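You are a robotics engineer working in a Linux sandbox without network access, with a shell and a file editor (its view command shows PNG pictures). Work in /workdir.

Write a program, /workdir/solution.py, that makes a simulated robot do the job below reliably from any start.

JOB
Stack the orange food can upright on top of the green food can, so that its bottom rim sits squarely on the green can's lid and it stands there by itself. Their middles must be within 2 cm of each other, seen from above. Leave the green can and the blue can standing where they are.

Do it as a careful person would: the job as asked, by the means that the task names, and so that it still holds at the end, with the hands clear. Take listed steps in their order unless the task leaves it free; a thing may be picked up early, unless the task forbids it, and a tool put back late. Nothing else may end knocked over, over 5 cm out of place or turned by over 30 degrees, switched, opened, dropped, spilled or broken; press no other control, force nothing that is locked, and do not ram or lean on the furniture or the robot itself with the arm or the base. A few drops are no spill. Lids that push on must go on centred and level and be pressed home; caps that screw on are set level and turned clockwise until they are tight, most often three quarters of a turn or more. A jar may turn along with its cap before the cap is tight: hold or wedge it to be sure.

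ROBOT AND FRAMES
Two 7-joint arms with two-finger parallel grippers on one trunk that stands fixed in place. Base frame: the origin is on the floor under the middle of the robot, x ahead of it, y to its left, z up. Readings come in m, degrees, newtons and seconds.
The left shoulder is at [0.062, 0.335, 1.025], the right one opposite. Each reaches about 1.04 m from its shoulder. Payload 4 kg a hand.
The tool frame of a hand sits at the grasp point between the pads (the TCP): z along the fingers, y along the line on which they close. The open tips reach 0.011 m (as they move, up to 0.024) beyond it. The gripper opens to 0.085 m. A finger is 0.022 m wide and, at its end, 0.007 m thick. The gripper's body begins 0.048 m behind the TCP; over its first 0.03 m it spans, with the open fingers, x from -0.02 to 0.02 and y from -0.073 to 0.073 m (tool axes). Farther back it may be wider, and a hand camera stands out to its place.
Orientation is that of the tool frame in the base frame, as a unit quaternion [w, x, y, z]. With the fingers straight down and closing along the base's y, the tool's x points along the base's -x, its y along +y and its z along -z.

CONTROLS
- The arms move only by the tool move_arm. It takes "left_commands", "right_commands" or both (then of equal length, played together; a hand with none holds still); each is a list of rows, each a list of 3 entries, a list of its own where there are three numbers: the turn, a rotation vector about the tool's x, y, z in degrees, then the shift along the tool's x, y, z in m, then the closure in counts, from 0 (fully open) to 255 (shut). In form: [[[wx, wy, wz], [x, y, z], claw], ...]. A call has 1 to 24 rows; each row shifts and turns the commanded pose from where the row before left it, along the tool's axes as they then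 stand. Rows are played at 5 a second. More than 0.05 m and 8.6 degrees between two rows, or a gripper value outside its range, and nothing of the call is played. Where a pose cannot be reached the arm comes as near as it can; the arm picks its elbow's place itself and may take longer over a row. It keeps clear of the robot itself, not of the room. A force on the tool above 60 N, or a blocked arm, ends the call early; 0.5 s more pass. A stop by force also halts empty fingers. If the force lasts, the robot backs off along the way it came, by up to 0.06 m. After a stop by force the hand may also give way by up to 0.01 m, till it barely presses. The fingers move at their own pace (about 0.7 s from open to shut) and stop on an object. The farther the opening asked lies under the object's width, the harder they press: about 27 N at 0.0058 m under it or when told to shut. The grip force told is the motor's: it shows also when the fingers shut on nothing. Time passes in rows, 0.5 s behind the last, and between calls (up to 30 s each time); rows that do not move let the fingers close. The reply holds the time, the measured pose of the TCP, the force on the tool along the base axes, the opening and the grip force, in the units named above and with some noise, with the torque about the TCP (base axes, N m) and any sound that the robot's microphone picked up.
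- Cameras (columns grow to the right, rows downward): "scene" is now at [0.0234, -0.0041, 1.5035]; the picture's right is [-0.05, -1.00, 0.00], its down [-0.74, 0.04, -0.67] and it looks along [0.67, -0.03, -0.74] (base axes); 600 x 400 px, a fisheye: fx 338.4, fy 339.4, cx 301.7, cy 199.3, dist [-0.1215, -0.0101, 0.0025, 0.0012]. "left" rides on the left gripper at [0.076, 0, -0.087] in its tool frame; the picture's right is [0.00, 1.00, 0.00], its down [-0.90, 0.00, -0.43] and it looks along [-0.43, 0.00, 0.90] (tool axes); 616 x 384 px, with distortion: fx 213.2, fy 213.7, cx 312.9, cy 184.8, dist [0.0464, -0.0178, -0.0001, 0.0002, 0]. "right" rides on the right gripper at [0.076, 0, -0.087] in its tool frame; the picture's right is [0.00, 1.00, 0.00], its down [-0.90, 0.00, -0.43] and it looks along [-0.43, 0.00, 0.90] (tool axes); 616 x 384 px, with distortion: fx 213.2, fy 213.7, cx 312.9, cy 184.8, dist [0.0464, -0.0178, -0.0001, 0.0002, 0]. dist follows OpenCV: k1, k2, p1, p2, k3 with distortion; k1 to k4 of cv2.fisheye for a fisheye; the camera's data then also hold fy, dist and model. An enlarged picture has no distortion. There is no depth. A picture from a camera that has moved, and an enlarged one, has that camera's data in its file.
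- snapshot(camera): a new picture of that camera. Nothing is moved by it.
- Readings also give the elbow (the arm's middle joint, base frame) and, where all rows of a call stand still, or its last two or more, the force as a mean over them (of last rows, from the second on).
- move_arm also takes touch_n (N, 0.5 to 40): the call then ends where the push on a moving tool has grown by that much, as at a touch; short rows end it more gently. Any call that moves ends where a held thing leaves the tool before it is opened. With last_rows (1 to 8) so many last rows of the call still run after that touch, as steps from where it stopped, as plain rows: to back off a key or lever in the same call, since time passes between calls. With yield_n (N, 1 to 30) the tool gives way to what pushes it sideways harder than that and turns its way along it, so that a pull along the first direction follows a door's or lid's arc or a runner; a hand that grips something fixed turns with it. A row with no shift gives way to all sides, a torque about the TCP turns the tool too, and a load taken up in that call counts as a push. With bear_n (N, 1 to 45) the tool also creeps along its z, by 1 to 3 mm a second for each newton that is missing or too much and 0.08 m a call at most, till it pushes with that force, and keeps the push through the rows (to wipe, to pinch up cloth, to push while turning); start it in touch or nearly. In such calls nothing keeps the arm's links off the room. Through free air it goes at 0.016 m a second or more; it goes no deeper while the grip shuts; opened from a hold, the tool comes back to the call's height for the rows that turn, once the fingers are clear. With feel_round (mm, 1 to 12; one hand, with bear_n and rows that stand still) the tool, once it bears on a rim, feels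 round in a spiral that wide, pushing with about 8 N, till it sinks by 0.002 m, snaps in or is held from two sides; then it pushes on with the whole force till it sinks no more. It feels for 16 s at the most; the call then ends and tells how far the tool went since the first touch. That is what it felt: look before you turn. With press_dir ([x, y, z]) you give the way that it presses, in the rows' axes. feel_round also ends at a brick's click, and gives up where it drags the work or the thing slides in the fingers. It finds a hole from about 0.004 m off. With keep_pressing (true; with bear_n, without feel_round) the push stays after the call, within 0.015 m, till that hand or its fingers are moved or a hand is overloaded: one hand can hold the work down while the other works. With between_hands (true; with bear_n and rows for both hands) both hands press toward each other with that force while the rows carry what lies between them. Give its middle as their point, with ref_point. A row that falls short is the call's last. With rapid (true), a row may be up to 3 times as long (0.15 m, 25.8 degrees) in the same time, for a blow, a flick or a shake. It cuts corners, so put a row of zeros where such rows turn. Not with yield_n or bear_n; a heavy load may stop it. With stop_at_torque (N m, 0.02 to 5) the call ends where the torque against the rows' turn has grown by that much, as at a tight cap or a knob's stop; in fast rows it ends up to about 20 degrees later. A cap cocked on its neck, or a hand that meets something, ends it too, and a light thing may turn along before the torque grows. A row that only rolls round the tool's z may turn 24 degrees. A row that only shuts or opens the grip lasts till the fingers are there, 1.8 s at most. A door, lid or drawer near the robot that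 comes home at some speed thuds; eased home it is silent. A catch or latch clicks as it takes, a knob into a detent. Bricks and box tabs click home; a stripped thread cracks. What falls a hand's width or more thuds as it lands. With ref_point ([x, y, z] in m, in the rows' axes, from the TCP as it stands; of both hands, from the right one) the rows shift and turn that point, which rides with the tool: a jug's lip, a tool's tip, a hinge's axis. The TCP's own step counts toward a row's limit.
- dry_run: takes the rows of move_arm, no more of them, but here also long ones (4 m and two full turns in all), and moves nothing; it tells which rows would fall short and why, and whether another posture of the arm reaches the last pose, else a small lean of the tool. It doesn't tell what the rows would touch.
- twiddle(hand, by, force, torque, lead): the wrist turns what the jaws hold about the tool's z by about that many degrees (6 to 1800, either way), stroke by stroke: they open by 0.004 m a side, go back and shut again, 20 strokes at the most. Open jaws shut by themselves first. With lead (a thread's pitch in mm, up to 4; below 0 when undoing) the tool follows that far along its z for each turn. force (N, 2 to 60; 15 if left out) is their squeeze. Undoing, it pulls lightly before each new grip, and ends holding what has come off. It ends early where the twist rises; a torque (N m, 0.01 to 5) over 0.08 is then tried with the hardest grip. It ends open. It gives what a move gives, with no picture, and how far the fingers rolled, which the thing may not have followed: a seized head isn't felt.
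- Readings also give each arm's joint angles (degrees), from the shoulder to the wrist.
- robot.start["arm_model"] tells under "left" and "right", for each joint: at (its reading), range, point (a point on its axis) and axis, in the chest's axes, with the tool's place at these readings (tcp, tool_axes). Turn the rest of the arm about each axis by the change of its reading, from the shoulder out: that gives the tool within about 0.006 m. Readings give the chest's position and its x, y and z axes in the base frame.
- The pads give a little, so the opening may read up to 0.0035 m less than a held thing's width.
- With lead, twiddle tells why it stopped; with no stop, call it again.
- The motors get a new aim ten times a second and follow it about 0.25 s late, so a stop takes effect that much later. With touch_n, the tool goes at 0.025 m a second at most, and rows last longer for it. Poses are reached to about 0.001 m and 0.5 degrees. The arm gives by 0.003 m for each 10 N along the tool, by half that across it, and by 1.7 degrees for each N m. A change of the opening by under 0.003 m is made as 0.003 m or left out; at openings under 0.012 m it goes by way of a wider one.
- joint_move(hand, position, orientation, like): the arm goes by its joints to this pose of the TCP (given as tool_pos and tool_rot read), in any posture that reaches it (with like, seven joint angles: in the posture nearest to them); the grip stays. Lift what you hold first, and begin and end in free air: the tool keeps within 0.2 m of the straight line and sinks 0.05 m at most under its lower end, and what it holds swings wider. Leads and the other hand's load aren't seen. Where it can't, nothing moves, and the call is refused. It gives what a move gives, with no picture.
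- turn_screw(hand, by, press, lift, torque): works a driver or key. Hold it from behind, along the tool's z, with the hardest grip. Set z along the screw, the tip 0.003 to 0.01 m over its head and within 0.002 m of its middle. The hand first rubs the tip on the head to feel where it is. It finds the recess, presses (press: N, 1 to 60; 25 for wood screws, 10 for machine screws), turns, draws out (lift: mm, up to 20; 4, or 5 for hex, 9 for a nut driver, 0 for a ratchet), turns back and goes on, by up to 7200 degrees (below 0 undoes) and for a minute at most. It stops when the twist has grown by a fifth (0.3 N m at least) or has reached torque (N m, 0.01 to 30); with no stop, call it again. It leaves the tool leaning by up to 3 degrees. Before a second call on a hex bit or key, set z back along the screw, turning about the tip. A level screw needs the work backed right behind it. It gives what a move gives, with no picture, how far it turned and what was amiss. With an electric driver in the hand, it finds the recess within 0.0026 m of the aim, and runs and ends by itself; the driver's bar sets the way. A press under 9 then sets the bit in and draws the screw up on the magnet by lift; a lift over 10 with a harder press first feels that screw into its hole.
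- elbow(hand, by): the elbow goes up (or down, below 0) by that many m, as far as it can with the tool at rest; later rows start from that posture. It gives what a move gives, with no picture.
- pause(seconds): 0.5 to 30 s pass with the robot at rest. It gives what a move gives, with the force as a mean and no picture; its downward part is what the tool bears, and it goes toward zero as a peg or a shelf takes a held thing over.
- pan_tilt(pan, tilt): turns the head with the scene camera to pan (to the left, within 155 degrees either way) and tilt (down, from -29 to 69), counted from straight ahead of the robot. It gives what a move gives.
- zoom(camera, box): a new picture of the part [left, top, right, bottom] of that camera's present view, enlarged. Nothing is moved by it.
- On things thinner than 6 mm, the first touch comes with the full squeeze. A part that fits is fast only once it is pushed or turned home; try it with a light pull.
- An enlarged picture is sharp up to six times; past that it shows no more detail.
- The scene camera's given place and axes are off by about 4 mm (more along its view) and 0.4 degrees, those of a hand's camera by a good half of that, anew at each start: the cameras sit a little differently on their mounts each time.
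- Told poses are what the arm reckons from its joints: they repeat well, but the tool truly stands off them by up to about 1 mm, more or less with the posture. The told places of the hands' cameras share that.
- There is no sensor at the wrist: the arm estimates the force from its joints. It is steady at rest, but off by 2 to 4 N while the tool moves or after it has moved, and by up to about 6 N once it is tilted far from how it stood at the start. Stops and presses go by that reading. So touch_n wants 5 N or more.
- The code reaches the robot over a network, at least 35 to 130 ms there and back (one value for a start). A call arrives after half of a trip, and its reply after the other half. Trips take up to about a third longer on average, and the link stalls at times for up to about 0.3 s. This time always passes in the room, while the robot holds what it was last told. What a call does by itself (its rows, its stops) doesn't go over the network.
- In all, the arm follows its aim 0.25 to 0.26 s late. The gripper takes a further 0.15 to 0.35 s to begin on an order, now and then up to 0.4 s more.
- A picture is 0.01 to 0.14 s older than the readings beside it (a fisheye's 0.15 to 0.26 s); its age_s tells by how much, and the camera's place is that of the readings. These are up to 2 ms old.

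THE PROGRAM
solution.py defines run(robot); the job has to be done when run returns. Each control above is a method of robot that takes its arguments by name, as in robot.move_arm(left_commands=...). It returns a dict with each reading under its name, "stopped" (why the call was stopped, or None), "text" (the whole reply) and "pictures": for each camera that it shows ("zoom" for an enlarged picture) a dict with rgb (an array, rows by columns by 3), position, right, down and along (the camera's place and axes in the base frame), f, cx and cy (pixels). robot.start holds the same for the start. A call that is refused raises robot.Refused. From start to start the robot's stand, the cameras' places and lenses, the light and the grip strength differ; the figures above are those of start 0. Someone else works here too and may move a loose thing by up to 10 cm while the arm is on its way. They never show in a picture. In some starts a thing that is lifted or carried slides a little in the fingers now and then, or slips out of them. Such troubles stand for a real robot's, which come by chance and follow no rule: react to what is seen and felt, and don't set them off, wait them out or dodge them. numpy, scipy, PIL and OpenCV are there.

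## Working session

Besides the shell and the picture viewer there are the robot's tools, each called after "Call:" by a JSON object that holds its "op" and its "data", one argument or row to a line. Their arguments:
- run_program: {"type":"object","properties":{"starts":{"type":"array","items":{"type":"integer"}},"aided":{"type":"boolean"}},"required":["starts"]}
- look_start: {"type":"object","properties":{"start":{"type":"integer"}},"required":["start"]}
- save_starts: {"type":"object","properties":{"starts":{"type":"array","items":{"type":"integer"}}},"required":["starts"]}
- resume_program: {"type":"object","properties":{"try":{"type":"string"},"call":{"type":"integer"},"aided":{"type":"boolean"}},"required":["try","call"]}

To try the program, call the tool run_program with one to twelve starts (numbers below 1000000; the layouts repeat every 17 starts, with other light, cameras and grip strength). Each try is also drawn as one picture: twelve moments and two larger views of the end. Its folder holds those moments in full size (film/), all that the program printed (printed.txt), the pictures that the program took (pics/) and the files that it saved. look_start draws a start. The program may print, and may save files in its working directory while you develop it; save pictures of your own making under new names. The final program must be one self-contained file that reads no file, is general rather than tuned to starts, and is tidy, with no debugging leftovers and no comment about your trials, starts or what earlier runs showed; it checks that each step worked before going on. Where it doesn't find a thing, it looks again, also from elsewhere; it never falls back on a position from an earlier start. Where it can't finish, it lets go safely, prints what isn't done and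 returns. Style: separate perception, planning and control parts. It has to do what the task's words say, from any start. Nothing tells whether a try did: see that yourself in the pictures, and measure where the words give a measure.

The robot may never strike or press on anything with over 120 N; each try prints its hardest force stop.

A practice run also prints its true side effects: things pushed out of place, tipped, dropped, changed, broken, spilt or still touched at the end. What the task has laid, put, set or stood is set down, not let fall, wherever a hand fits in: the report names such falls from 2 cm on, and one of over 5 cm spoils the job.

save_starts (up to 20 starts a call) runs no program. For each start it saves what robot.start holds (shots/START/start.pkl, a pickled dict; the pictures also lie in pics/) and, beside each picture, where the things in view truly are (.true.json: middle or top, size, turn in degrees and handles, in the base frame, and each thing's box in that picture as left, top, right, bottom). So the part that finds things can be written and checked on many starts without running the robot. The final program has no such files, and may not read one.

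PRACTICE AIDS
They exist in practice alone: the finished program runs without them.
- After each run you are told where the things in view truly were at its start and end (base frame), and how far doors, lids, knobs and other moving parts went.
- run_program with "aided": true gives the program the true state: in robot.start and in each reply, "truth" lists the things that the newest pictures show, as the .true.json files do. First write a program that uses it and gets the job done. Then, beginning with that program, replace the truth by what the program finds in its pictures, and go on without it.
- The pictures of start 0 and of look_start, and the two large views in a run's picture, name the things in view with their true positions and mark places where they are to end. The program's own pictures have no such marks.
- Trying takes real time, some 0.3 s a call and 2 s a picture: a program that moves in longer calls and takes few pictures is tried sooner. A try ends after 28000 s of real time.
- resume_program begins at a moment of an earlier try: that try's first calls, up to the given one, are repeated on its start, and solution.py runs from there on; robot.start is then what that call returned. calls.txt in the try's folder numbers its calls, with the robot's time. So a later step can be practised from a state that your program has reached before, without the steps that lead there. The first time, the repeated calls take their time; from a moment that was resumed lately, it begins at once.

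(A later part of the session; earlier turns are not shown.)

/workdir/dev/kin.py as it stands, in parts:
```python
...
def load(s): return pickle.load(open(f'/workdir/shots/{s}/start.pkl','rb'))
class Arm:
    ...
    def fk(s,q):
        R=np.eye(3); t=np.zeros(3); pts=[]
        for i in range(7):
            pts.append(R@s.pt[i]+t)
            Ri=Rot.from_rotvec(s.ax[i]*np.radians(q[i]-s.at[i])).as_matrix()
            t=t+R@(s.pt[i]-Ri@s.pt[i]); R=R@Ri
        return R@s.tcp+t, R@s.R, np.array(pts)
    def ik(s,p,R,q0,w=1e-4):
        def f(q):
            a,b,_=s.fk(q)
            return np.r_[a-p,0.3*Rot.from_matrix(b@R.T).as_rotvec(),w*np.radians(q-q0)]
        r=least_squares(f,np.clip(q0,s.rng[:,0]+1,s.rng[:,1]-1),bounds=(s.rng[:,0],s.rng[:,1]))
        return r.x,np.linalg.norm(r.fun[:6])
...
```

Call:
{"op": "run_program", "data": {
  "starts": [0],
  "aided": true
}}

```text
start 0: the program ran to its end; ended at 3 s after 7 calls; force stops 0; side effects: none; picture: runs/002_start0/film.png
truly, at the start (base frame, m): peaches can middle [0.75, -0.14, 0.984], turned 0.0 degrees; sauerkraut can middle [0.78, 0.04, 0.984], turned 0.0 degrees
truly, at the end (base frame, m): peaches can middle [0.75, -0.14, 0.984], turned 0.0 degrees; sauerkraut can middle [0.78, 0.04, 0.984], turned 0.0 degrees
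5.000e-04, -8.389e-01]), 'along': array([ 8.389e-01, -7.000e-04, -5.443e-01]), 'f': 1302.6, 'cx': 307.1, 'cy': 296.9, 'age_s': 0.197, 'rgb': (600, 600, 3)}
1.72 times; it has an f, cx and cy of its own
{'position': array([ 3.4100e-02, -1.0000e-04,  1.5261e+00]), 'right': array([-8.e-04, -1.e+00,  0.e+00]), 'down': array([-5.443e-01,  5.000e-04, -8.389e-01]), 'along': array([ 8.389e-01, -7.000e-04, -5.443e-01]), 'f': 582.9, 'cx': 304.0, 'cy': 298.2, 'age_s': 0.199, 'rgb': (600, 600, 3)}
3.06 times; it has an f, cx and cy of its own
{'position': array([ 0.2671, -0.1534,  1.32  ]), 'right': array([ 8.e-04,  1.e+00, -5.e-04]), 'down': array([ 9.027e-01, -5.000e-04,  4.302e-01]), 'along': array([ 4.302e-01, -8.000e-04, -9.027e-01]), 'f': 651.7, 'cx': 197.7, 'cy': -195.2, 'age_s': 0.053, 'rgb': (385, 616, 3)}
time: 2.8
left_tool_pos: [0.3506, 0.1363, 1.2321]
left_tool_rot: [0.0, 0.0, 1.0, 0.0]
left_wrist_force: [0.0, 0.1, 0.1]
left_torque: [0.0, 0.0, 0.0]
left_gripper_width: 0.0851
left_finger_force: 0.2
left_joint angles: [24.2, 7.4, -11.4, 64.4, 1.5, 108.4, 144.9]
left_elbow: [0.11, 0.3129, 1.4419]
right_tool_pos: [0.3431, -0.1541, 1.2419]
right_tool_rot: [0.0, 0.0, 1.0, 0.0]
right_wrist_force: [0.2, 0.0, -1.1]
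right_torque: [-0.1, 0.05, -0.08]
right_gripper_width: 0.0851
right_finger_force: 0.0
right_joint angles: [28.8, 5.2, -3.3, 64.7, 0.3, 110.0, 148.0]
right_elbow: [0.0961, -0.3161, 1.4442]
right joints allow a turn about the tool's z of: [320.0, -30.0]
chest position: [0.0002, -0.0001, 1.0249]
chest axes: [[1.0, 0.0, 0.0], [0.0, 1.0, 0.0], [0.0, 0.0, 1.0]]
head pan, tilt: [0.0, 33.0]
dict_keys(['stopped', 'text', 'time', 'left_tool_pos', 'left_tool_rot', 'left_wrist_force', 'left_torque', 'left_gripper_width', 'left_finger_force', 'left_joint angles', 'left_elbow', 'right_tool_pos', 'right_tool_rot', 'right_wrist_force', 'right_torque', 'right_gripper_width', 'right_finger_force', 'right_joint angles', 'right_elbow', "right joints allow a turn about the tool's z of", 'chest position', 'chest axes', 'head pan, tilt', 'truth', 'pictures']) dict_keys([])
{'stopped': None, 'text': 'every row is in reach', 'every row is in reach': '', 'truth': [{'name': 'peaches can', 'centre': [0.75, -0.14, 0.984], 'size': [0.074, 0.074, 0.108], 'yaw': 0.0, 'tilt': 0, 'foot_top_z': [0.93, 1.038]}, {'name': 'sauerkraut can', 'centre': [0.78, 0.04, 0.984], 'size': [0.074, 0.074, 0.108], 'yaw': 0.0, 'tilt': 0, 'foot_top_z': [0.93, 1.038]}], 'pictures': {}}
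['Refused', 'start']
```

```bash
cd /workdir; ls -R runs/002_start0 | head -40; cat runs/002_start0/calls.txt; grep -n "times" -B1 -A1 runs/002_start0/printed.txt | head -8; python3 -c "
import pickle,numpy as np
from PIL import Image
o=pickle.load(open('runs/002_start0/out.pkl','rb'))
a=o[1]['pictures']['zoom']['rgb'];b=o[2]['pictures']['zoom']['rgb'];c=o[3]['pictures']['zoom']['rgb']
M=np.zeros((600,1816,3),np.uint8);M[:,:600]=a;M[:,600:1200]=b;M[:385,1200:]=c
Image.fromarray(M).save('/tmp/a.png')"
```

```text
runs/002_start0:
calls.txt
film
film.png
out.pkl
pics
printed.txt
solution.py

runs/002_start0/film:
00_0s.png
01_0s.png
02_0s.png
03_1s.png
04_1s.png
05_1s.png
06_1s.png
07_1s.png
08_1s.png
09_3s.png
10_3s.png
11_3s.png

runs/002_start0/pics:
000_left.json
000_left.png
000_right.json
000_right.png
000_scene.json
000_scene.png
002_scene.json
002_scene.png
003_zoom.json
003_zoom.png
004_zoom.json
004_zoom.png
005_zoom.json
005_zoom.png
1 1.3 s pan_tilt
2 1.4 s snapshot
3 1.6 s zoom
4 1.8 s zoom
5 1.9 s zoom
6 2.8 s move_arm
7 3.0 s dry_run
22-taken
23:3.85 times; it has an f, cx and cy of its own
24-{'position': array([ 3.4100e-02, -1.0000e-04,  1.5261e+00]), 'right': array([-8.e-04, -1.e+00,  0.e+00]), 'down': array([-5.443e-01,  5.000e-04, -8.389e-01]), 'along': array([ 8.389e-01, -7.000e-04, -5.443e-01]), 'f': 1302.6, 'cx': 307.1, 'cy': 296.9, 'age_s': 0.197, 'rgb': (600, 600, 3)}
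25:1.72 times; it has an f, cx and cy of its own
26-{'position': array([ 3.4100e-02, -1.0000e-04,  1.5261e+00]), 'right': array([-8.e-04, -1.e+00,  0.e+00]), 'down': array([-5.443e-01,  5.000e-04, -8.389e-01]), 'along': array([ 8.389e-01, -7.000e-04, -5.443e-01]), 'f': 582.9, 'cx': 304.0, 'cy': 298.2, 'age_s': 0.199, 'rgb': (600, 600, 3)}
27:3.06 times; it has an f, cx and cy of its own
28-{'position': array([ 0.2671, -0.1534,  1.32  ]), 'right': array([ 8.e-04,  1.e+00, -5.e-04]), 'down': array([ 9.027e-01, -5.000e-04,  4.302e-01]), 'along': array([ 4.302e-01, -8.000e-04, -9.027e-01]), 'f': 651.7, 'cx': 197.7, 'cy': -195.2, 'age_s': 0.053, 'rgb': (385, 616, 3)}
```

View /tmp/a.png

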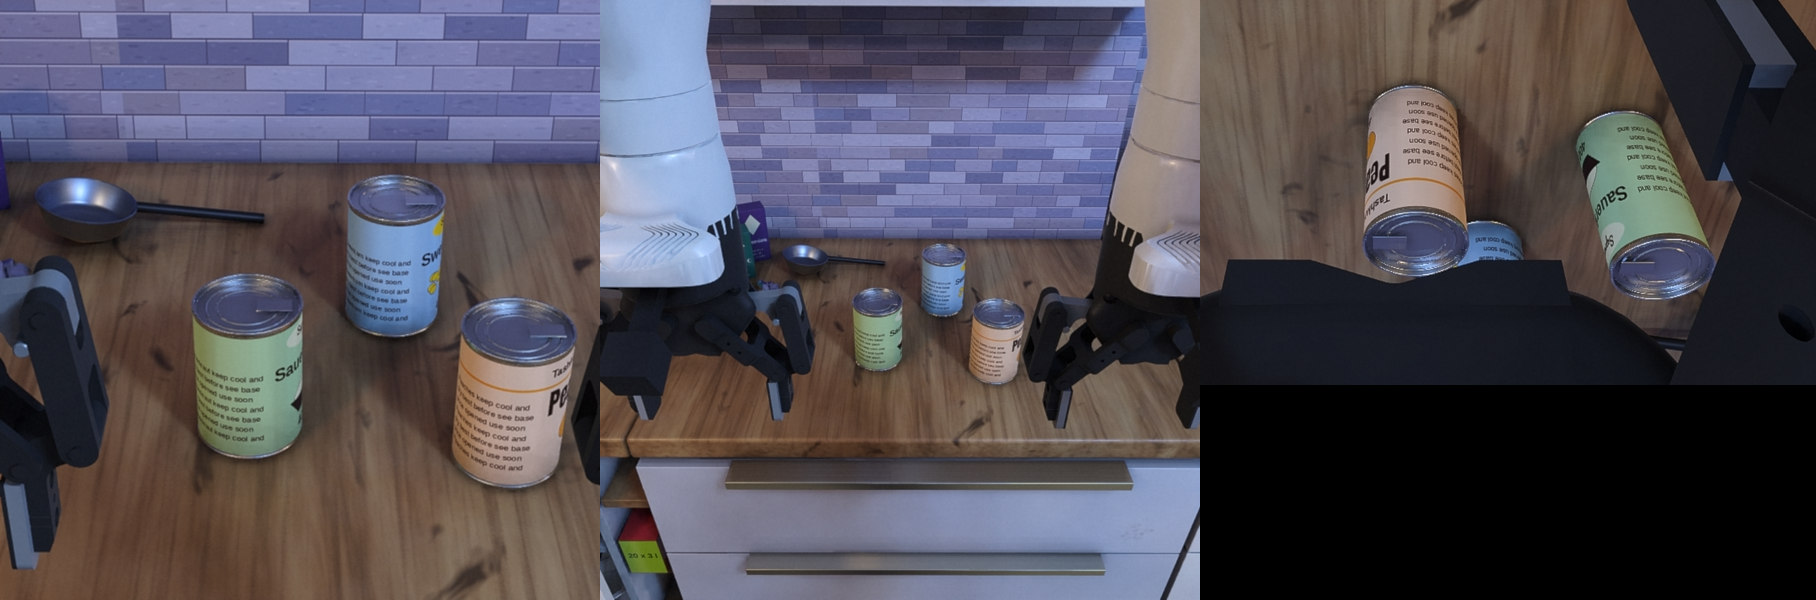

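```bash
cd /workdir/dev; cat > t.py <<'EOF'
from kin import *
np.set_printoptions(precision=3,suppress=True,linewidth=150)
st=load(0)
for side,sg in (('right',-1),('left',1)):
    A=Arm(st,side); q0=A.at.copy(); q0[6]-=180
    for p,yaw,pitch in (((0.50,0.30,1.14),30,15),((0.52,0.33,1.12),40,15),((0.5,0.36,1.15),45,20),((0.55,0.36,1.15),45,15),((0.48,0.3,1.15),30,25)):
        p=np.array(p)*[1,sg,1]
        q0=np.array([0,10,0,120,0,-20,0.])
        q,e=A.ik(p,toolR(-sg*yaw,pitch),q0); pts=A.fk(q)[2]
        print(side,p,yaw,pitch,q.round(0),round(e,4),pts[3],pts[5])
EOF
python3 t.py
cd /workdir; cat > solution.py <<'EOF'
import numpy as np, pickle
from scipy.spatial.transform import Rotation as Rot

def toolR(yaw,pitch):
    y,p=np.radians([yaw,pitch])
    z=np.array([np.cos(y)*np.cos(p),np.sin(y)*np.cos(p),-np.sin(p)])
    x=np.array([np.cos(y)*np.sin(p),np.sin(y)*np.sin(p),np.cos(p)])
    return np.c_[x,np.cross(z,x),z]
def quat(R):
    q=Rot.from_matrix(R).as_quat(); return [float(v) for v in (q[3],q[0],q[1],q[2])]
def mat(q): return Rot.from_quat([q[1],q[2],q[3],q[0]]).as_matrix()

def run(robot):
    np.set_printoptions(precision=4,suppress=True,linewidth=200)
    S={'r':robot.start,'claw':0}; shots=[]
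    def note(tag,r):
        S['r']=r
        tr={t['name'][:4]:(t['centre'],t['tilt'],t['yaw']) for t in r.get('truth',[])}
        print(tag,r['time'],r['stopped'],r['right_tool_pos'],r['right_wrist_force'],r['right_gripper_width'],r['right_finger_force'],r['right_joint angles'],tr, [l for l in r['text'].split('\n') if 'sound' in l or 'hear' in l])
        return r
    def pose(): return np.array(S['r']['right_tool_pos']),mat(S['r']['right_tool_rot'])
    def go(tag,p1,R1,step=0.03,**kw):
        p0,R0=pose(); w=Rot.from_matrix(R0.T@R1).as_rotvec()
        n=int(max(1,np.ceil(np.linalg.norm(p1-p0)/step),np.ceil(np.degrees(np.linalg.norm(w))/6)))
        rows=[]
        for i in range(n):
            Ri=R0@Rot.from_rotvec(w*i/n).as_matrix()
            rows.append([np.degrees(w/n).tolist(),(Ri.T@(p1-p0)/n).tolist(),S['claw']])
        r=note(tag,robot.move_arm(right_commands=rows,**kw))
        print('   err',pose()[0]-p1,np.degrees(Rot.from_matrix(pose()[1].T@R1).as_rotvec()))
        return r
    def shot(tag,cams=('scene','right','left')):
        for c in cams:
            if c=='scene': r=robot.zoom(camera='scene',box=[200,110,400,280]); p=r['pictures']['zoom']
            else: r=robot.snapshot(camera=c); p=r['pictures'][c]
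            shots.append((tag,c,p,{k:v for k,v in r.items() if k!='pictures'}))
        note('shot '+tag,r)
    def true(n):
        return np.array([t for t in S['r']['truth'] if t['name'].startswith(n)][0]['centre'])
    note('start',robot.start)
    note('pan',robot.pan_tilt(pan=0,tilt=35))
    note('jl',robot.joint_move(hand='left',position=[0.5,0.33,1.15],orientation=quat(toolR(-35,20)),like=[10,15,20,120,40,-35,-30]))
    print(S['r']['left_joint angles'],S['r']['left_tool_pos'])
    note('jr',robot.joint_move(hand='right',position=[0.5,-0.28,1.15],orientation=quat(toolR(25,20)),like=[10,15,0,120,0,-25,0]))
    shot('survey')
    P=15
    for k in range(3):
        o=true('peach'); yaw=np.degrees(np.arctan2(o[1]+0.335,o[0]-0.06)); R=toolR(yaw,P)
        h=np.array([np.cos(np.radians(yaw)),np.sin(np.radians(yaw)),0])
        g=o+[0,0,0.018]
        go('pre',g-0.10*h+[0,0,0.01],R); shot('pre')
        if np.linalg.norm(true('peach')-o)<0.002: break
    go('in',g-0.05*h,R,0.02); shot('near',('right',))
    go('in',g,R,0.015); shot('around',('right',))
    S['claw']=255
    note('close',robot.move_arm(right_commands=[[[0,0,0],[0,0,0],255]])); shot('closed',('right',))
    go('lift',g+[0,0,0.02],R,0.01); shot('lift',('right',))
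    go('lift',g+[0,0,0.13],R,0.02); shot('high')
    for k in range(3):
        t=true('sauer'); yaw=np.degrees(np.arctan2(t[1]+0.335,t[0]-0.06)); R=toolR(yaw,P)
        h=np.array([np.cos(np.radians(yaw)),np.sin(np.radians(yaw)),0])
        g2=t+[0,0,0.108+0.018]
        go('over',g2+[0,0,0.022],R,0.02); shot('over')
        if np.linalg.norm(true('sauer')-t)<0.002: break
    r=go('down',g2-[0,0,0.01],R,0.004,touch_n=6); print(r['text'])
    shot('down')
    S['claw']=0
    note('open',robot.move_arm(right_commands=[[[0,0,0],[0,0,0],0]]))
    go('back',pose()[0]-0.12*h,R,0.02); shot('end')
    pickle.dump(shots,open('shots.pkl','wb'))
EOF
```

```text
right [ 0.5  -0.3   1.14] 30 15 [-17.  -1.  16. 137.  82. -61. -46.] 0.0 [ 0.055 -0.334  1.446] [ 0.241 -0.45   1.22 ]
right [ 0.52 -0.33  1.12] 40 15 [-28.  13.  14. 126.  92. -76. -43.] 0.0 [ 0.14  -0.379  1.435] [ 0.291 -0.522  1.2  ]
right [ 0.5  -0.36  1.15] 45 20 [-27.  10.  21. 116. 105. -83. -55.] 0.0 [ 0.127 -0.372  1.438] [ 0.295 -0.566  1.256]
right [ 0.55 -0.36  1.15] 45 15 [-28.  17.  16. 112.  97. -83. -52.] 0.0 [ 0.169 -0.394  1.426] [ 0.339 -0.572  1.23 ]
right [ 0.48 -0.3   1.15] 30 25 [-17.  -9.  13. 129. 101. -52. -70.] 0.0 [-0.004 -0.317  1.441] [ 0.237 -0.44   1.281]
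left [0.5  0.3  1.14] 30 15 [-17.  -1.  17. 137.  82. -61. -46.] 0.0 [0.055 0.334 1.446] [0.241 0.45  1.22 ]
left [0.52 0.33 1.12] 40 15 [-28.  13.  14. 126.  92. -76. -43.] 0.0 [0.14  0.379 1.435] [0.291 0.522 1.2  ]
left [0.5  0.36 1.15] 45 20 [-27.  10.  21. 116. 105. -83. -55.] 0.0 [0.127 0.371 1.438] [0.294 0.566 1.256]
left [0.55 0.36 1.15] 45 15 [-28.  17.  16. 112.  97. -83. -52.] 0.0 [0.169 0.394 1.426] [0.339 0.572 1.23 ]
left [0.48 0.3  1.15] 30 25 [-17.  -9.  13. 129. 101. -52. -70.] 0.0 [-0.004  0.316  1.441] [0.237 0.44  1.281]
```

Call:
{"op": "run_program", "data": {
  "starts": [0],
  "aided": true
}}

```text
start 0: the program crashed; ended at 23 s after 6 calls; force stops 0; side effects: none; picture: runs/003_start0/film.png
truly, at the start (base frame, m): peaches can middle [0.75, -0.14, 0.984], turned 0.0 degrees; sauerkraut can middle [0.78, 0.04, 0.984], turned 0.0 degrees
truly, at the end (base frame, m): peaches can middle [0.75, -0.14, 0.984], turned 0.0 degrees; sauerkraut can middle [0.78, 0.04, 0.984], turned 0.0 degrees
start 0.0 None [0.3432, -0.154, 1.2324] [0.0, 0.0, 0.0] 0.0851 0.0 [28.8, 4.8, -3.3, 67.1, 0.3, 108.0, 148.0] {'peac': ([0.75, -0.14, 0.984], 0, 0.0), 'saue': ([0.78, 0.04, 0.984], 0, 0.0)} []
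pan 1.3 None [0.3432, -0.154, 1.2324] [0.1, 0.0, 0.0] 0.0851 0.1 [28.8, 4.8, -3.3, 67.1, 0.3, 108.0, 148.0] {'peac': ([0.75, -0.14, 0.984], 0, 0.0), 'saue': ([0.78, 0.04, 0.984], 0, 0.0)} []
jl 13.1 None [0.3432, -0.154, 1.2324] [0.9, 2.4, 0.2] 0.0851 0.1 [28.8, 4.8, -3.3, 67.1, 0.3, 108.0, 148.0] {'peac': ([0.75, -0.14, 0.984], 0, 0.0), 'saue': ([0.78, 0.04, 0.984], 0, 0.0)} []
[-19.2, 1.0, 21.0, 126.1, 97.9, -66.8, -57.0] [0.4997, 0.3298, 1.1498]
jr 22.8 None [0.5003, -0.2804, 1.1498] [1.5, 0.9, -3.7] 0.0851 0.1 [61.9, -28.3, 57.9, 136.1, 55.9, -8.2, -27.1] {'peac': ([0.75, -0.14, 0.984], 0, 0.0), 'saue': ([0.78, 0.04, 0.984], 0, 0.0)} []
Traceback (most recent call last):
  File "solution.py", line 45, in run
    shot('survey')
    ~~~~^^^^^^^^^^
  File "solution.py", line 37, in shot
    note('shot '+tag,r)
    ~~~~^^^^^^^^^^^^^^^
  File "solution.py", line 19, in note
    print(tag,r['time'],r['stopped'],r['right_tool_pos'],r['right_wrist_force'],r['right_gripper_width'],r['right_finger_force'],r['right_joint angles'],tr, [l for l in r['text'].split('\n') if 'sound' in l or 'hear' in l])
              ~^^^^^^^^
KeyError: 'time'
```

```bash
cd /workdir; python3 - <<'EOF'
s=open('solution.py').read()
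s=s.replace("shots.append((tag,c,p,{k:v for k,v in r.items() if k!='pictures'}))\n        note('shot '+tag,r)","shots.append((tag,c,p,dict(S['r'],truth=r['truth'],pictures=None)))\n        note('shot '+tag,dict(S['r'],truth=r['truth'],text=''))")
s=s.replace("position=[0.5,0.33,1.15],orientation=quat(toolR(-35,20)),like=[10,15,20,120,40,-35,-30]","position=[0.58,0.33,1.15],orientation=quat(toolR(-40,20)),like=[-22,15,16,112,95,-70,-52]")
s=s.replace("position=[0.5,-0.28,1.15],orientation=quat(toolR(25,20)),like=[10,15,0,120,0,-25,0]","position=[0.57,-0.27,1.15],orientation=quat(toolR(12,20)),like=[5,5,3,128,15,-20,-10]")
open('solution.py','w').write(s)
EOF
```

```text
(no output)
```

Call:
{"op": "run_program", "data": {
  "starts": [0],
  "aided": true
}}

```text
start 0: the program crashed; ended at 26 s after 7 calls; force stops 0; side effects: none; picture: runs/004_start0/film.png
truly, at the start (base frame, m): peaches can middle [0.75, -0.14, 0.984], turned 0.0 degrees; sauerkraut can middle [0.78, 0.04, 0.984], turned 0.0 degrees
truly, at the end (base frame, m): peaches can middle [0.802, -0.099, 0.984], turned 5.0 degrees; sauerkraut can middle [0.78, 0.04, 0.984], turned 0.0 degrees; sweetcorn can middle [0.93, -0.07, 0.984], turned 0.0 degrees; drawer unit top drawer middle [0.769, -0.032, 0.762], slid to 0.0 (shut 0.0, open 0.4); pistachio middle [0.913, 0.397, 0.941], turned -86.0 degrees; pistachio middle [0.919, 0.374, 0.942], turned -68.0 degrees; pistachio middle [0.926, 0.384, 0.941], turned -33.0 degrees; pistachio middle [0.917, 0.427, 0.942], turned 174.0 degrees; grey bowl middle [0.935, 0.397, 0.962], turned 0.0 degrees; pistachio middle [0.924, 0.416, 0.941], turned -148.0 degrees; pistachio middle [0.934, 0.369, 0.942], turned 30.0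 degrees; pistachio middle [0.936, 0.397, 0.941], turned 92.0 degrees; pistachio middle [0.944, 0.383, 0.942], turned 19.0 degrees; pistachio middle [0.935, 0.431, 0.943], turned 116.0 degrees; pistachio middle [0.95, 0.366, 0.942], turned 18.0 degrees; pistachio middle [0.943, 0.41, 0.941], turned 145.0 degrees
truly, parts that move: drawer unit top drawer slides from 0 (shut) to 400 (open) mm: 0 at the start, 0 to 0 on the way, 0 at the end
start 0.0 None [0.3432, -0.154, 1.2324] [0.0, 0.0, 0.0] 0.0851 0.0 [28.8, 4.8, -3.3, 67.1, 0.3, 108.0, 148.0] {'peac': ([0.75, -0.14, 0.984], 0, 0.0), 'saue': ([0.78, 0.04, 0.984], 0, 0.0)} []
pan 1.2 None [0.3432, -0.1539, 1.2324] [0.0, 0.1, -0.1] 0.0851 0.1 [28.8, 4.8, -3.3, 67.1, 0.3, 108.0, 148.0] {'peac': ([0.75, -0.14, 0.984], 0, 0.0), 'saue': ([0.78, 0.04, 0.984], 0, 0.0)} []
jl 14.0 None [0.3432, -0.1539, 1.2324] [0.2, -0.7, -0.4] 0.0851 0.1 [28.8, 4.8, -3.3, 67.1, 0.3, 108.0, 148.0] {'peac': ([0.75, -0.14, 0.984], 0, 0.0), 'saue': ([0.78, 0.04, 0.984], 0, 0.0), 'grey': ([0.935, 0.397, 0.962], 0, 0.0), 'foil': ([0.969, 0.252, 0.941], 25, 3.0)} []
[-16.4, 12.7, 19.1, 112.6, 95.4, -69.1, -59.8] [0.5801, 0.3295, 1.1505]
jr 23.5 None [0.5701, -0.2698, 1.1498] [1.7, 0.3, -2.8] 0.0851 0.0 [21.1, -4.4, 20.2, 130.8, 32.1, -18.6, -25.3] {'peac': ([0.75, -0.14, 0.984], 0, 0.0), 'saue': ([0.78, 0.04, 0.984], 0, 0.0), 'grey': ([0.935, 0.397, 0.962], 0, 0.0), 'swee': ([0.93, -0.07, 0.984], 0, 0.0), 'foil': ([0.969, 0.252, 0.941], 25, 3.0)} []
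shot survey 23.5 None [0.5701, -0.2698, 1.1498] [1.7, 0.3, -2.8] 0.0851 0.0 [21.1, -4.4, 20.2, 130.8, 32.1, -18.6, -25.3] {'peac': ([0.75, -0.14, 0.984], 0, 0.0), 'saue': ([0.78, 0.04, 0.984], 0, 0.0), 'pist': ([0.956, 0.397, 0.941], 17, 97.0), 'grey': ([0.935, 0.397, 0.962], 0, 0.0)} []
Traceback (most recent call last):
  File "solution.py", line 51, in run
    go('pre',g-0.10*h+[0,0,0.01],R); shot('pre')
    ~~^^^^^^^^^^^^^^^^^^^^^^^^^^^^^
  File "solution.py", line 29, in go
    r=note(tag,robot.move_arm(right_commands=rows,**kw))
  File "solution.py", line 18, in note
    tr={t['name'][:4]:(t['centre'],t['tilt'],t['yaw']) for t in r.get('truth',[])}
                                   ~^^^^^^^^
KeyError: 'tilt'
```

```bash
cd /workdir; python3 - <<'EOF'
s=open('solution.py').read()
s=s.replace("(t['centre'],t['tilt'],t['yaw']) for t in r.get('truth',[])}","(t['centre'],t.get('tilt')) for t in r.get('truth',[]) if t['name'].endswith('can')}")
s=s.replace("r['right_joint angles'],tr","tr")
open('solution.py','w').write(s)
EOF
```

```text
(no output)
```

Call:
{"op": "run_program", "data": {
  "starts": [0],
  "aided": true
}}

```text
start 0: the program ran to its end; ended at 45 s after 35 calls; force stops 0; side effects: none; picture: runs/005_start0/film.png
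truly, at the start (base frame, m): peaches can middle [0.75, -0.14, 0.984], turned 0.0 degrees; sauerkraut can middle [0.78, 0.04, 0.984], turned 0.0 degrees
truly, at the end (base frame, m): peaches can middle [0.749, -0.14, 0.984], turned 1.0 degrees; sauerkraut can middle [0.78, 0.04, 0.984], turned 0.0 degrees; sweetcorn can middle [0.93, -0.07, 0.984], turned 0.0 degrees; drawer unit top drawer middle [0.769, -0.032, 0.762], slid to 0.0 (shut 0.0, open 0.4); pistachio middle [0.913, 0.397, 0.941], turned -86.0 degrees; pistachio middle [0.919, 0.374, 0.942], turned -68.0 degrees; pistachio middle [0.926, 0.384, 0.941], turned -33.0 degrees; pistachio middle [0.917, 0.427, 0.942], turned 174.0 degrees; grey bowl middle [0.935, 0.397, 0.962], turned 0.0 degrees; pistachio middle [0.924, 0.416, 0.941], turned -148.0 degrees; pistachio middle [0.934, 0.369, 0.942], turned 30.0 degrees; pistachio middle [0.936, 0.397, 0.941], turned 92.0 degrees; pistachio middle [0.944, 0.383, 0.942], turned 19.0 degrees; pistachio middle [0.935, 0.431, 0.943], turned 116.0 degrees; pistachio middle [0.95, 0.366, 0.942], turned 18.0 degrees; pistachio middle [0.943, 0.41, 0.941], turned 145.0 degrees
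truly, parts that move: drawer unit top drawer slides from 0 (shut) to 400 (open) mm: 0 at the start, 0 to 0 on the way, 0 at the end
 row 5 (right hand): the held thing left the tool; the commanded pose is now the measured one [0.7503, -0.1406, 1.1092] [0.9, -0.6, -2.9] 0.0337 2.0 {'peac': ([0.749, -0.14, 0.984], 0), 'saue': ([0.78, 0.04, 0.984], 0), 'swee': ([0.93, -0.07, 0.984], 0)} []
over 38.1 None [0.7803, 0.0399, 1.1315] [1.2, 0.5, -2.1] 0.0 21.4 {'peac': ([0.749, -0.14, 0.984], 0), 'saue': ([0.78, 0.04, 0.984], 0), 'swee': ([0.93, -0.07, 0.984], 0)} []
   err [ 0.0003 -0.0001 -0.0005] [0.1099 0.186  0.1197]
shot over 38.1 None [0.7803, 0.0399, 1.1315] [1.2, 0.5, -2.1] 0.0 21.4 {'peac': ([0.749, -0.14, 0.984], 0), 'saue': ([0.78, 0.04, 0.984], 0), 'swee': ([0.93, -0.07, 0.984], 0)} []
down 40.8 None [0.7795, 0.0403, 1.1004] [0.9, -0.4, -3.1] 0.0 21.6 {'peac': ([0.749, -0.14, 0.984], 0), 'saue': ([0.78, 0.04, 0.984], 0), 'swee': ([0.93, -0.07, 0.984], 0)} []
   err [-0.0005  0.0003  0.0004] [-0.1029 -0.0899 -0.29  ]
time: 40.8
left_tool_pos: [0.5802, 0.3302, 1.1502]
left_tool_rot: [0.197, 0.77, -0.278, 0.539]
left_wrist_force: [-0.9, 0.8, -0.3]
left_torque: [-0.01, -0.28, 0.25]
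left_gripper_width: 0.0851
left_finger_force: 0.0
left_joint angles: [-15.7, 12.9, 20.1, 112.5, 95.3, -69.5, -59.8]
left_elbow: [0.151, 0.361, 1.435]
right_tool_pos: [0.7795, 0.0403, 1.1004]
right_tool_rot: [-0.147, 0.77, 0.187, 0.591]
right_wrist_force: [0.9, -0.4, -3.1]
right_torque: [0.13, -0.08, 0.42]
right_gripper_width: 0.0
right_finger_force: 21.6
right_joint angles: [31.4, 36.9, 7.4, 88.3, 9.1, -20.6, -12.6]
right_elbow: [0.2789, -0.2031, 1.3611]
right joints allow a turn about the tool's z of: [350.0, -350.0]
chest position: [0.0002, -0.0001, 1.0249]
chest axes: [[1.0, 0.0, 0.0], [0.0, 1.0, 0.0], [0.0, 0.0, 1.0]]
head pan, tilt: [0.0, 35.0]
shot down 40.8 None [0.7795, 0.0403, 1.1004] [0.9, -0.4, -3.1] 0.0 21.6 {'peac': ([0.749, -0.14, 0.984], 0), 'saue': ([0.78, 0.04, 0.984], 0), 'swee': ([0.93, -0.07, 0.984], 0)} []
open 43.0 None [0.7795, 0.0401, 1.1006] [0.8, -0.5, -3.2] 0.0851 0.1 {'peac': ([0.749, -0.14, 0.984], 0), 'saue': ([0.78, 0.04, 0.984], 0), 'swee': ([0.93, -0.07, 0.984], 0)} []
back 44.9 None [0.6732, -0.016, 1.1007] [0.6, 0.1, -4.6] 0.0851 0.1 {'peac': ([0.749, -0.14, 0.984], 0), 'saue': ([0.78, 0.04, 0.984], 0), 'swee': ([0.93, -0.07, 0.984], 0)} []
   err [ 0.0001 -0.0007  0.0001] [0.0266 0.0082 0.0902]
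shot end 44.9 None [0.6732, -0.016, 1.1007] [0.6, 0.1, -4.6] 0.0851 0.1 {'peac': ([0.749, -0.14, 0.984], 0), 'saue': ([0.78, 0.04, 0.984], 0), 'swee': ([0.93, -0.07, 0.984], 0)} []
```

```bash
cd /workdir; sed -n 5,24p runs/005_start0/printed.txt | cut -c1-330
```

```text
jr 23.5 None [0.5697, -0.2696, 1.1498] [2.5, -0.3, -2.4] 0.0851 0.0 {'peac': ([0.75, -0.14, 0.984], 0), 'saue': ([0.78, 0.04, 0.984], 0), 'swee': ([0.93, -0.07, 0.984], 0)} []
shot survey 23.5 None [0.5697, -0.2696, 1.1498] [2.5, -0.3, -2.4] 0.0851 0.0 {'peac': ([0.75, -0.14, 0.984], 0), 'saue': ([0.78, 0.04, 0.984], 0)} []
pre 26.0 None [0.6546, -0.1673, 1.0126] [1.9, -1.7, -2.1] 0.0851 0.0 {'peac': ([0.75, -0.14, 0.984], 0), 'saue': ([0.78, 0.04, 0.984], 0), 'swee': ([0.93, -0.07, 0.984], 0)} []
   err [ 0.0008 -0.0001  0.0006] [ 0.023  -0.4337 -0.219 ]
shot pre 26.0 None [0.6546, -0.1673, 1.0126] [1.9, -1.7, -2.1] 0.0851 0.0 {'peac': ([0.75, -0.14, 0.984], 0), 'saue': ([0.78, 0.04, 0.984], 0), 'swee': ([0.93, -0.07, 0.984], 0)} []
in 27.8 None [0.7022, -0.1538, 1.0017] [1.1, -1.5, -3.1] 0.0851 0.1 {'peac': ([0.75, -0.14, 0.984], 0), 'saue': ([0.78, 0.04, 0.984], 0), 'swee': ([0.93, -0.07, 0.984], 0)} []
   err [ 0.0003 -0.0002 -0.0003] [-0.0225  0.0283  0.1355]
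shot near 27.8 None [0.7022, -0.1538, 1.0017] [1.1, -1.5, -3.1] 0.0851 0.1 {'peac': ([0.75, -0.14, 0.984], 0), 'saue': ([0.78, 0.04, 0.984], 0), 'swee': ([0.93, -0.07, 0.984], 0)} []
in 29.4 None [0.7504, -0.1399, 1.0018] [-0.6, -1.1, -3.8] 0.0851 0.0 {'peac': ([0.75, -0.14, 0.984], 0), 'saue': ([0.78, 0.04, 0.984], 0), 'swee': ([0.93, -0.07, 0.984], 0)} []
   err [ 0.0004  0.0001 -0.0002] [-0.0225  0.0283  0.1355]
shot around 29.4 None [0.7504, -0.1399, 1.0018] [-0.6, -1.1, -3.8] 0.0851 0.0 {'peac': ([0.75, -0.14, 0.984], 0), 'saue': ([0.78, 0.04, 0.984], 0), 'swee': ([0.93, -0.07, 0.984], 0)} []
close 31.5 None [0.7499, -0.14, 1.0017] [-0.3, -1.4, -3.1] 0.0737 26.9 {'peac': ([0.75, -0.14, 0.984], 0), 'saue': ([0.78, 0.04, 0.984], 0), 'swee': ([0.93, -0.07, 0.984], 0)} []
shot closed 31.5 None [0.7499, -0.14, 1.0017] [-0.3, -1.4, -3.1] 0.0737 26.9 {'peac': ([0.75, -0.14, 0.984], 0), 'saue': ([0.78, 0.04, 0.984], 0), 'swee': ([0.93, -0.07, 0.984], 0)} []
lift 33.1 None [0.7503, -0.1401, 1.0239] [1.3, 0.0, -1.7] 0.0737 14.9 {'peac': ([0.75, -0.14, 0.984], 0), 'saue': ([0.78, 0.04, 0.984], 0), 'swee': ([0.93, -0.07, 0.984], 0)} []
   err [ 0.0003 -0.0001  0.0019] [ 0.0495 -0.1405  0.0676]
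shot lift 33.1 None [0.7503, -0.1401, 1.0239] [1.3, 0.0, -1.7] 0.0737 14.9 {'peac': ([0.75, -0.14, 0.984], 0), 'saue': ([0.78, 0.04, 0.984], 0), 'swee': ([0.93, -0.07, 0.984], 0)} []
lift 34.9 stopped in row 5 (right hand): the held thing left the tool; the commanded pose is now the measured one [0.7503, -0.1406, 1.1092] [0.9, -0.6, -2.9] 0.0337 2.0 {'peac': ([0.749, -0.14, 0.984], 0), 'saue': ([0.78, 0.04, 0.984], 0), 'swee': ([0.93, -0.07, 0.984], 0)} []
   err [ 0.0003 -0.0006 -0.0228] [0.1367 0.0312 0.1146]
shot high 34.9 stopped in row 5 (right hand): the held thing left the tool; the commanded pose is now the measured one [0.7503, -0.1406, 1.1092] [0.9, -0.6, -2.9] 0.0337 2.0 {'peac': ([0.749, -0.14, 0.984], 0), 'saue': ([0.78, 0.04, 0.984], 0), 'swee': ([0.93, -0.07, 0.984], 0)} []
over 38.1 None [0.7803, 0.0399, 1.1315] [1.2, 0.5, -2.1] 0.0 21.4 {'peac': ([0.749, -0.14, 0.984], 0), 'saue': ([0.78, 0.04, 0.984], 0), 'swee': ([0.93, -0.07, 0.984], 0)} []
```

```bash
cd /workdir; cat > dev/mos.py <<'EOF'
import numpy as np, cv2
from PIL import Image
def mosaic(ims,path,cols=3,w=600,h=400,labels=None):
    rows=(len(ims)+cols-1)//cols
    M=np.zeros((rows*h,cols*w,3),np.uint8)
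    for j,i in enumerate(ims):
        s=min(w/i.shape[1],h/i.shape[0]); i=cv2.resize(np.ascontiguousarray(i),(int(i.shape[1]*s),int(i.shape[0]*s)),interpolation=cv2.INTER_AREA)
        if labels: cv2.putText(i,str(labels[j]),(4,16),0,0.55,(255,255,0),2)
        M[(j//cols)*h:(j//cols)*h+i.shape[0],(j%cols)*w:(j%cols)*w+i.shape[1]]=i
    Image.fromarray(M).save(path)
EOF
cd dev; python3 -c "
import pickle
from mos import *
s=pickle.load(open('../runs/005_start0/shots.pkl','rb'))
s=s[:12]
mosaic([x[2]['rgb'] for x in s],'/tmp/a.png',3,560,350,[x[0]+' '+x[1] for x in s])"
```

```text
(no output)
```

View /tmp/a.png

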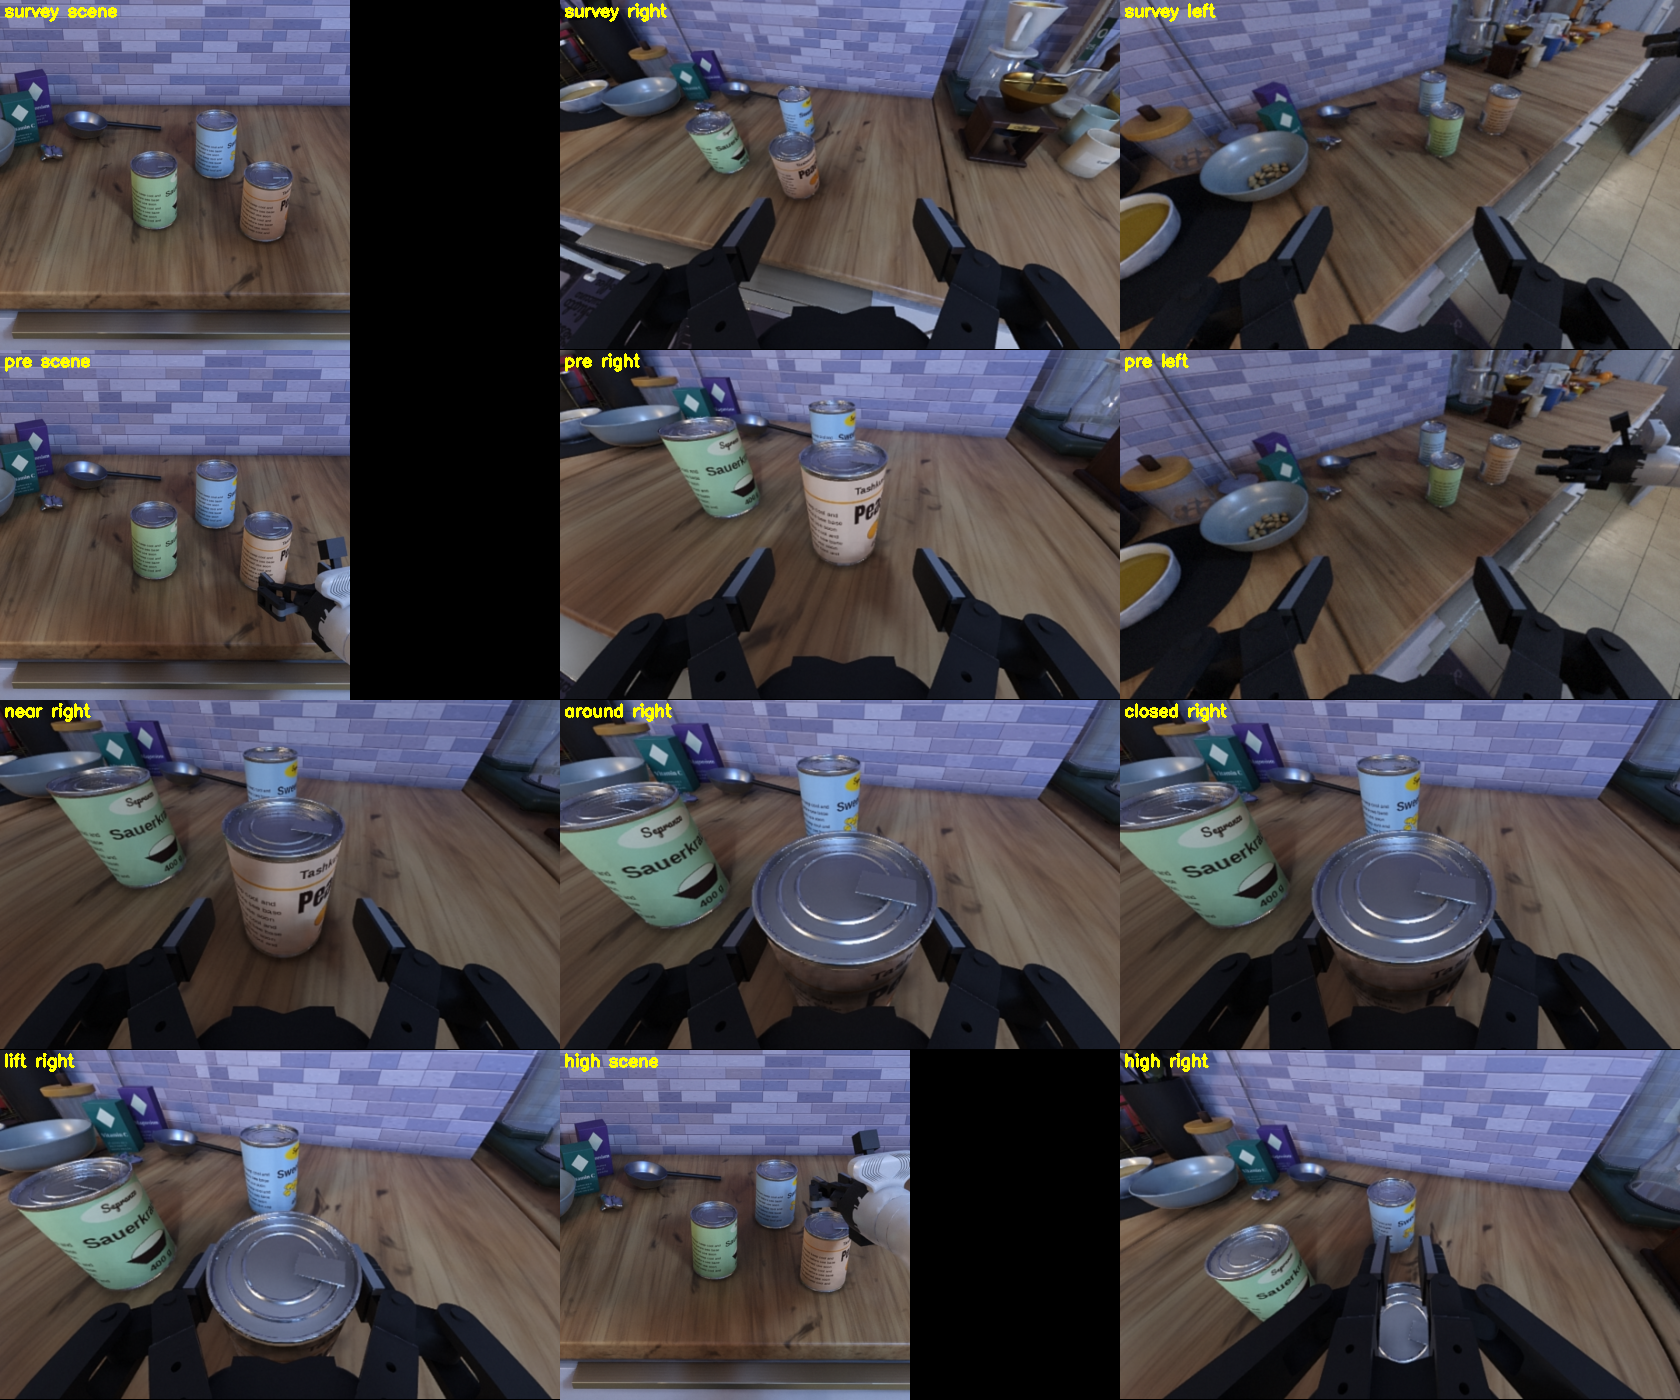

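```bash
cd /workdir; python3 - <<'EOF'
s=open('solution.py').read()
s=s.replace("def run(robot):\n","def run(robot):\n    import builtins\n    LOG=open('log.txt','w')\n    def print(*a): builtins.print(*a,file=LOG,flush=True)\n")
s=s.replace("        print('   err',pose()[0]-p1,np.degrees(Rot.from_matrix(pose()[1].T@R1).as_rotvec()))\n","")
s=s.replace("; print(r['text'])","")
s=s.replace("if t['name'].endswith('can')}","if t['name'][:4] in ('peac','saue')}")
s=s.replace("        note('shot '+tag,dict(S['r'],truth=r['truth'],text=''))","        S['r']=dict(S['r'],truth=r['truth'],text='')")
open('solution.py','w').write(s)
EOF
```

```text
(no output)
```

Call:
{"op": "run_program", "data": {
  "starts": [0,1,2],
  "aided": true
}}

```text
start 0: the program ran to its end; ended at 47 s after 35 calls; force stops 0; side effects: none; picture: runs/006_start0/film.png
truly, at the start (base frame, m): peaches can middle [0.75, -0.14, 0.984], turned 0.0 degrees; sauerkraut can middle [0.78, 0.04, 0.984], turned 0.0 degrees
truly, at the end (base frame, m): peaches can middle [0.742, -0.141, 0.984], turned 1.0 degrees; sauerkraut can middle [0.78, 0.04, 0.984], turned 0.0 degrees; sweetcorn can middle [0.93, -0.07, 0.984], turned 0.0 degrees; drawer unit top drawer middle [0.769, -0.032, 0.762], slid to 0.0 (shut 0.0, open 0.4); pistachio middle [0.913, 0.397, 0.941], turned -86.0 degrees; pistachio middle [0.919, 0.374, 0.942], turned -68.0 degrees; pistachio middle [0.926, 0.384, 0.941], turned -33.0 degrees; pistachio middle [0.917, 0.427, 0.942], turned 174.0 degrees; grey bowl middle [0.935, 0.397, 0.962], turned 0.0 degrees; pistachio middle [0.924, 0.416, 0.941], turned -148.0 degrees; pistachio middle [0.934, 0.369, 0.942], turned 30.0 degrees; pistachio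 middle [0.936, 0.397, 0.941], turned 92.0 degrees; pistachio middle [0.944, 0.383, 0.942], turned 19.0 degrees; pistachio middle [0.935, 0.431, 0.943], turned 116.0 degrees; pistachio middle [0.95, 0.366, 0.942], turned 18.0 degrees; pistachio middle [0.943, 0.41, 0.941], turned 145.0 degrees
truly, parts that move: drawer unit top drawer slides from 0 (shut) to 400 (open) mm: 0 at the start, 0 to 0 on the way, 0 at the end

start 1: the program ran to its end; ended at 41 s after 35 calls; force stops 0; side effects: none; picture: runs/006_start1/film.png
truly, at the start (base frame, m): peaches can middle [0.75, -0.09, 0.984], turned 0.0 degrees; sauerkraut can middle [0.78, 0.09, 0.984], turned 0.0 degrees
truly, at the end (base frame, m): peaches can middle [0.78, 0.09, 1.092], turned 9.0 degrees; sauerkraut can middle [0.78, 0.09, 0.984], turned 0.0 degrees; sweetcorn can middle [0.93, -0.02, 0.984], turned 0.0 degrees; drawer unit top drawer middle [0.769, 0.018, 0.762], slid to 0.0 (shut 0.0, open 0.4); pistachio middle [0.913, 0.447, 0.941], turned -86.0 degrees; pistachio middle [0.926, 0.434, 0.941], turned -33.0 degrees; pistachio middle [0.934, 0.419, 0.942], turned 30.0 degrees; grey bowl middle [0.935, 0.447, 0.962], turned 0.0 degrees; pistachio middle [0.917, 0.477, 0.942], turned 174.0 degrees; pistachio middle [0.924, 0.466, 0.941], turned -148.0 degrees; pistachio middle [0.936, 0.447, 0.941], turned 92.0 degrees; pistachio middle [0.944, 0.433, 0.942], turned 19.0 degrees; pistachio middle [0.95, 0.416, 0.942], turned 18.0 degrees; foil ball middle [0.969, 0.302, 0.941], turned 3.0 degrees; pistachio middle [0.935, 0.481, 0.943], turned 116.0 degrees; pistachio middle [0.943, 0.46, 0.941], turned 145.0 degrees
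truly, parts that move: drawer unit top drawer slides from 0 (shut) to 400 (open) mm: 0 at the start, 0 to 0 on the way, 0 at the end

start 2: the program ran to its end; ended at 41 s after 35 calls; force stops 0; side effects: none; picture: runs/006_start2/film.png
truly, at the start (base frame, m): peaches can middle [0.7, -0.09, 0.984], turned 0.0 degrees; sauerkraut can middle [0.73, 0.09, 0.984], turned 0.0 degrees
truly, at the end (base frame, m): peaches can middle [0.708, -0.088, 0.984], turned -12.0 degrees; sauerkraut can middle [0.73, 0.09, 0.984], turned 0.0 degrees; sweetcorn can middle [0.88, -0.02, 0.984], turned 0.0 degrees; drawer unit top drawer middle [0.719, 0.018, 0.762], slid to 0.0 (shut 0.0, open 0.4); pistachio middle [0.853, 0.459, 0.942], turned -100.0 degrees; pistachio middle [0.869, 0.424, 0.942], turned -68.0 degrees; pistachio middle [0.863, 0.447, 0.941], turned -86.0 degrees; pistachio middle [0.876, 0.434, 0.941], turned -33.0 degrees; grey bowl middle [0.885, 0.447, 0.962], turned 0.0 degrees; pistachio middle [0.884, 0.419, 0.942], turned 30.0 degrees; pistachio middle [0.867, 0.477, 0.942], turned 174.0 degrees; pistachio middle [0.874, 0.466, 0.941], turned -148.0 degrees; pistachio middle [0.886, 0.447, 0.941], turned 92.0 degrees; pistachio middle [0.894, 0.433, 0.942], turned 19.0 degrees; pistachio middle [0.9, 0.416, 0.942], turned 18.0 degrees; pistachio middle [0.885, 0.481, 0.943], turned 116.0 degrees
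truly, parts that move: coffee mill crank turns from 0 (shut) to 360 (open) degrees: -0 at the start, -0 to -0 on the way, -0 at the end; drawer unit top drawer slides from 0 (shut) to 400 (open) mm: 0 at the start, 0 to 0 on the way, 0 at the end
```

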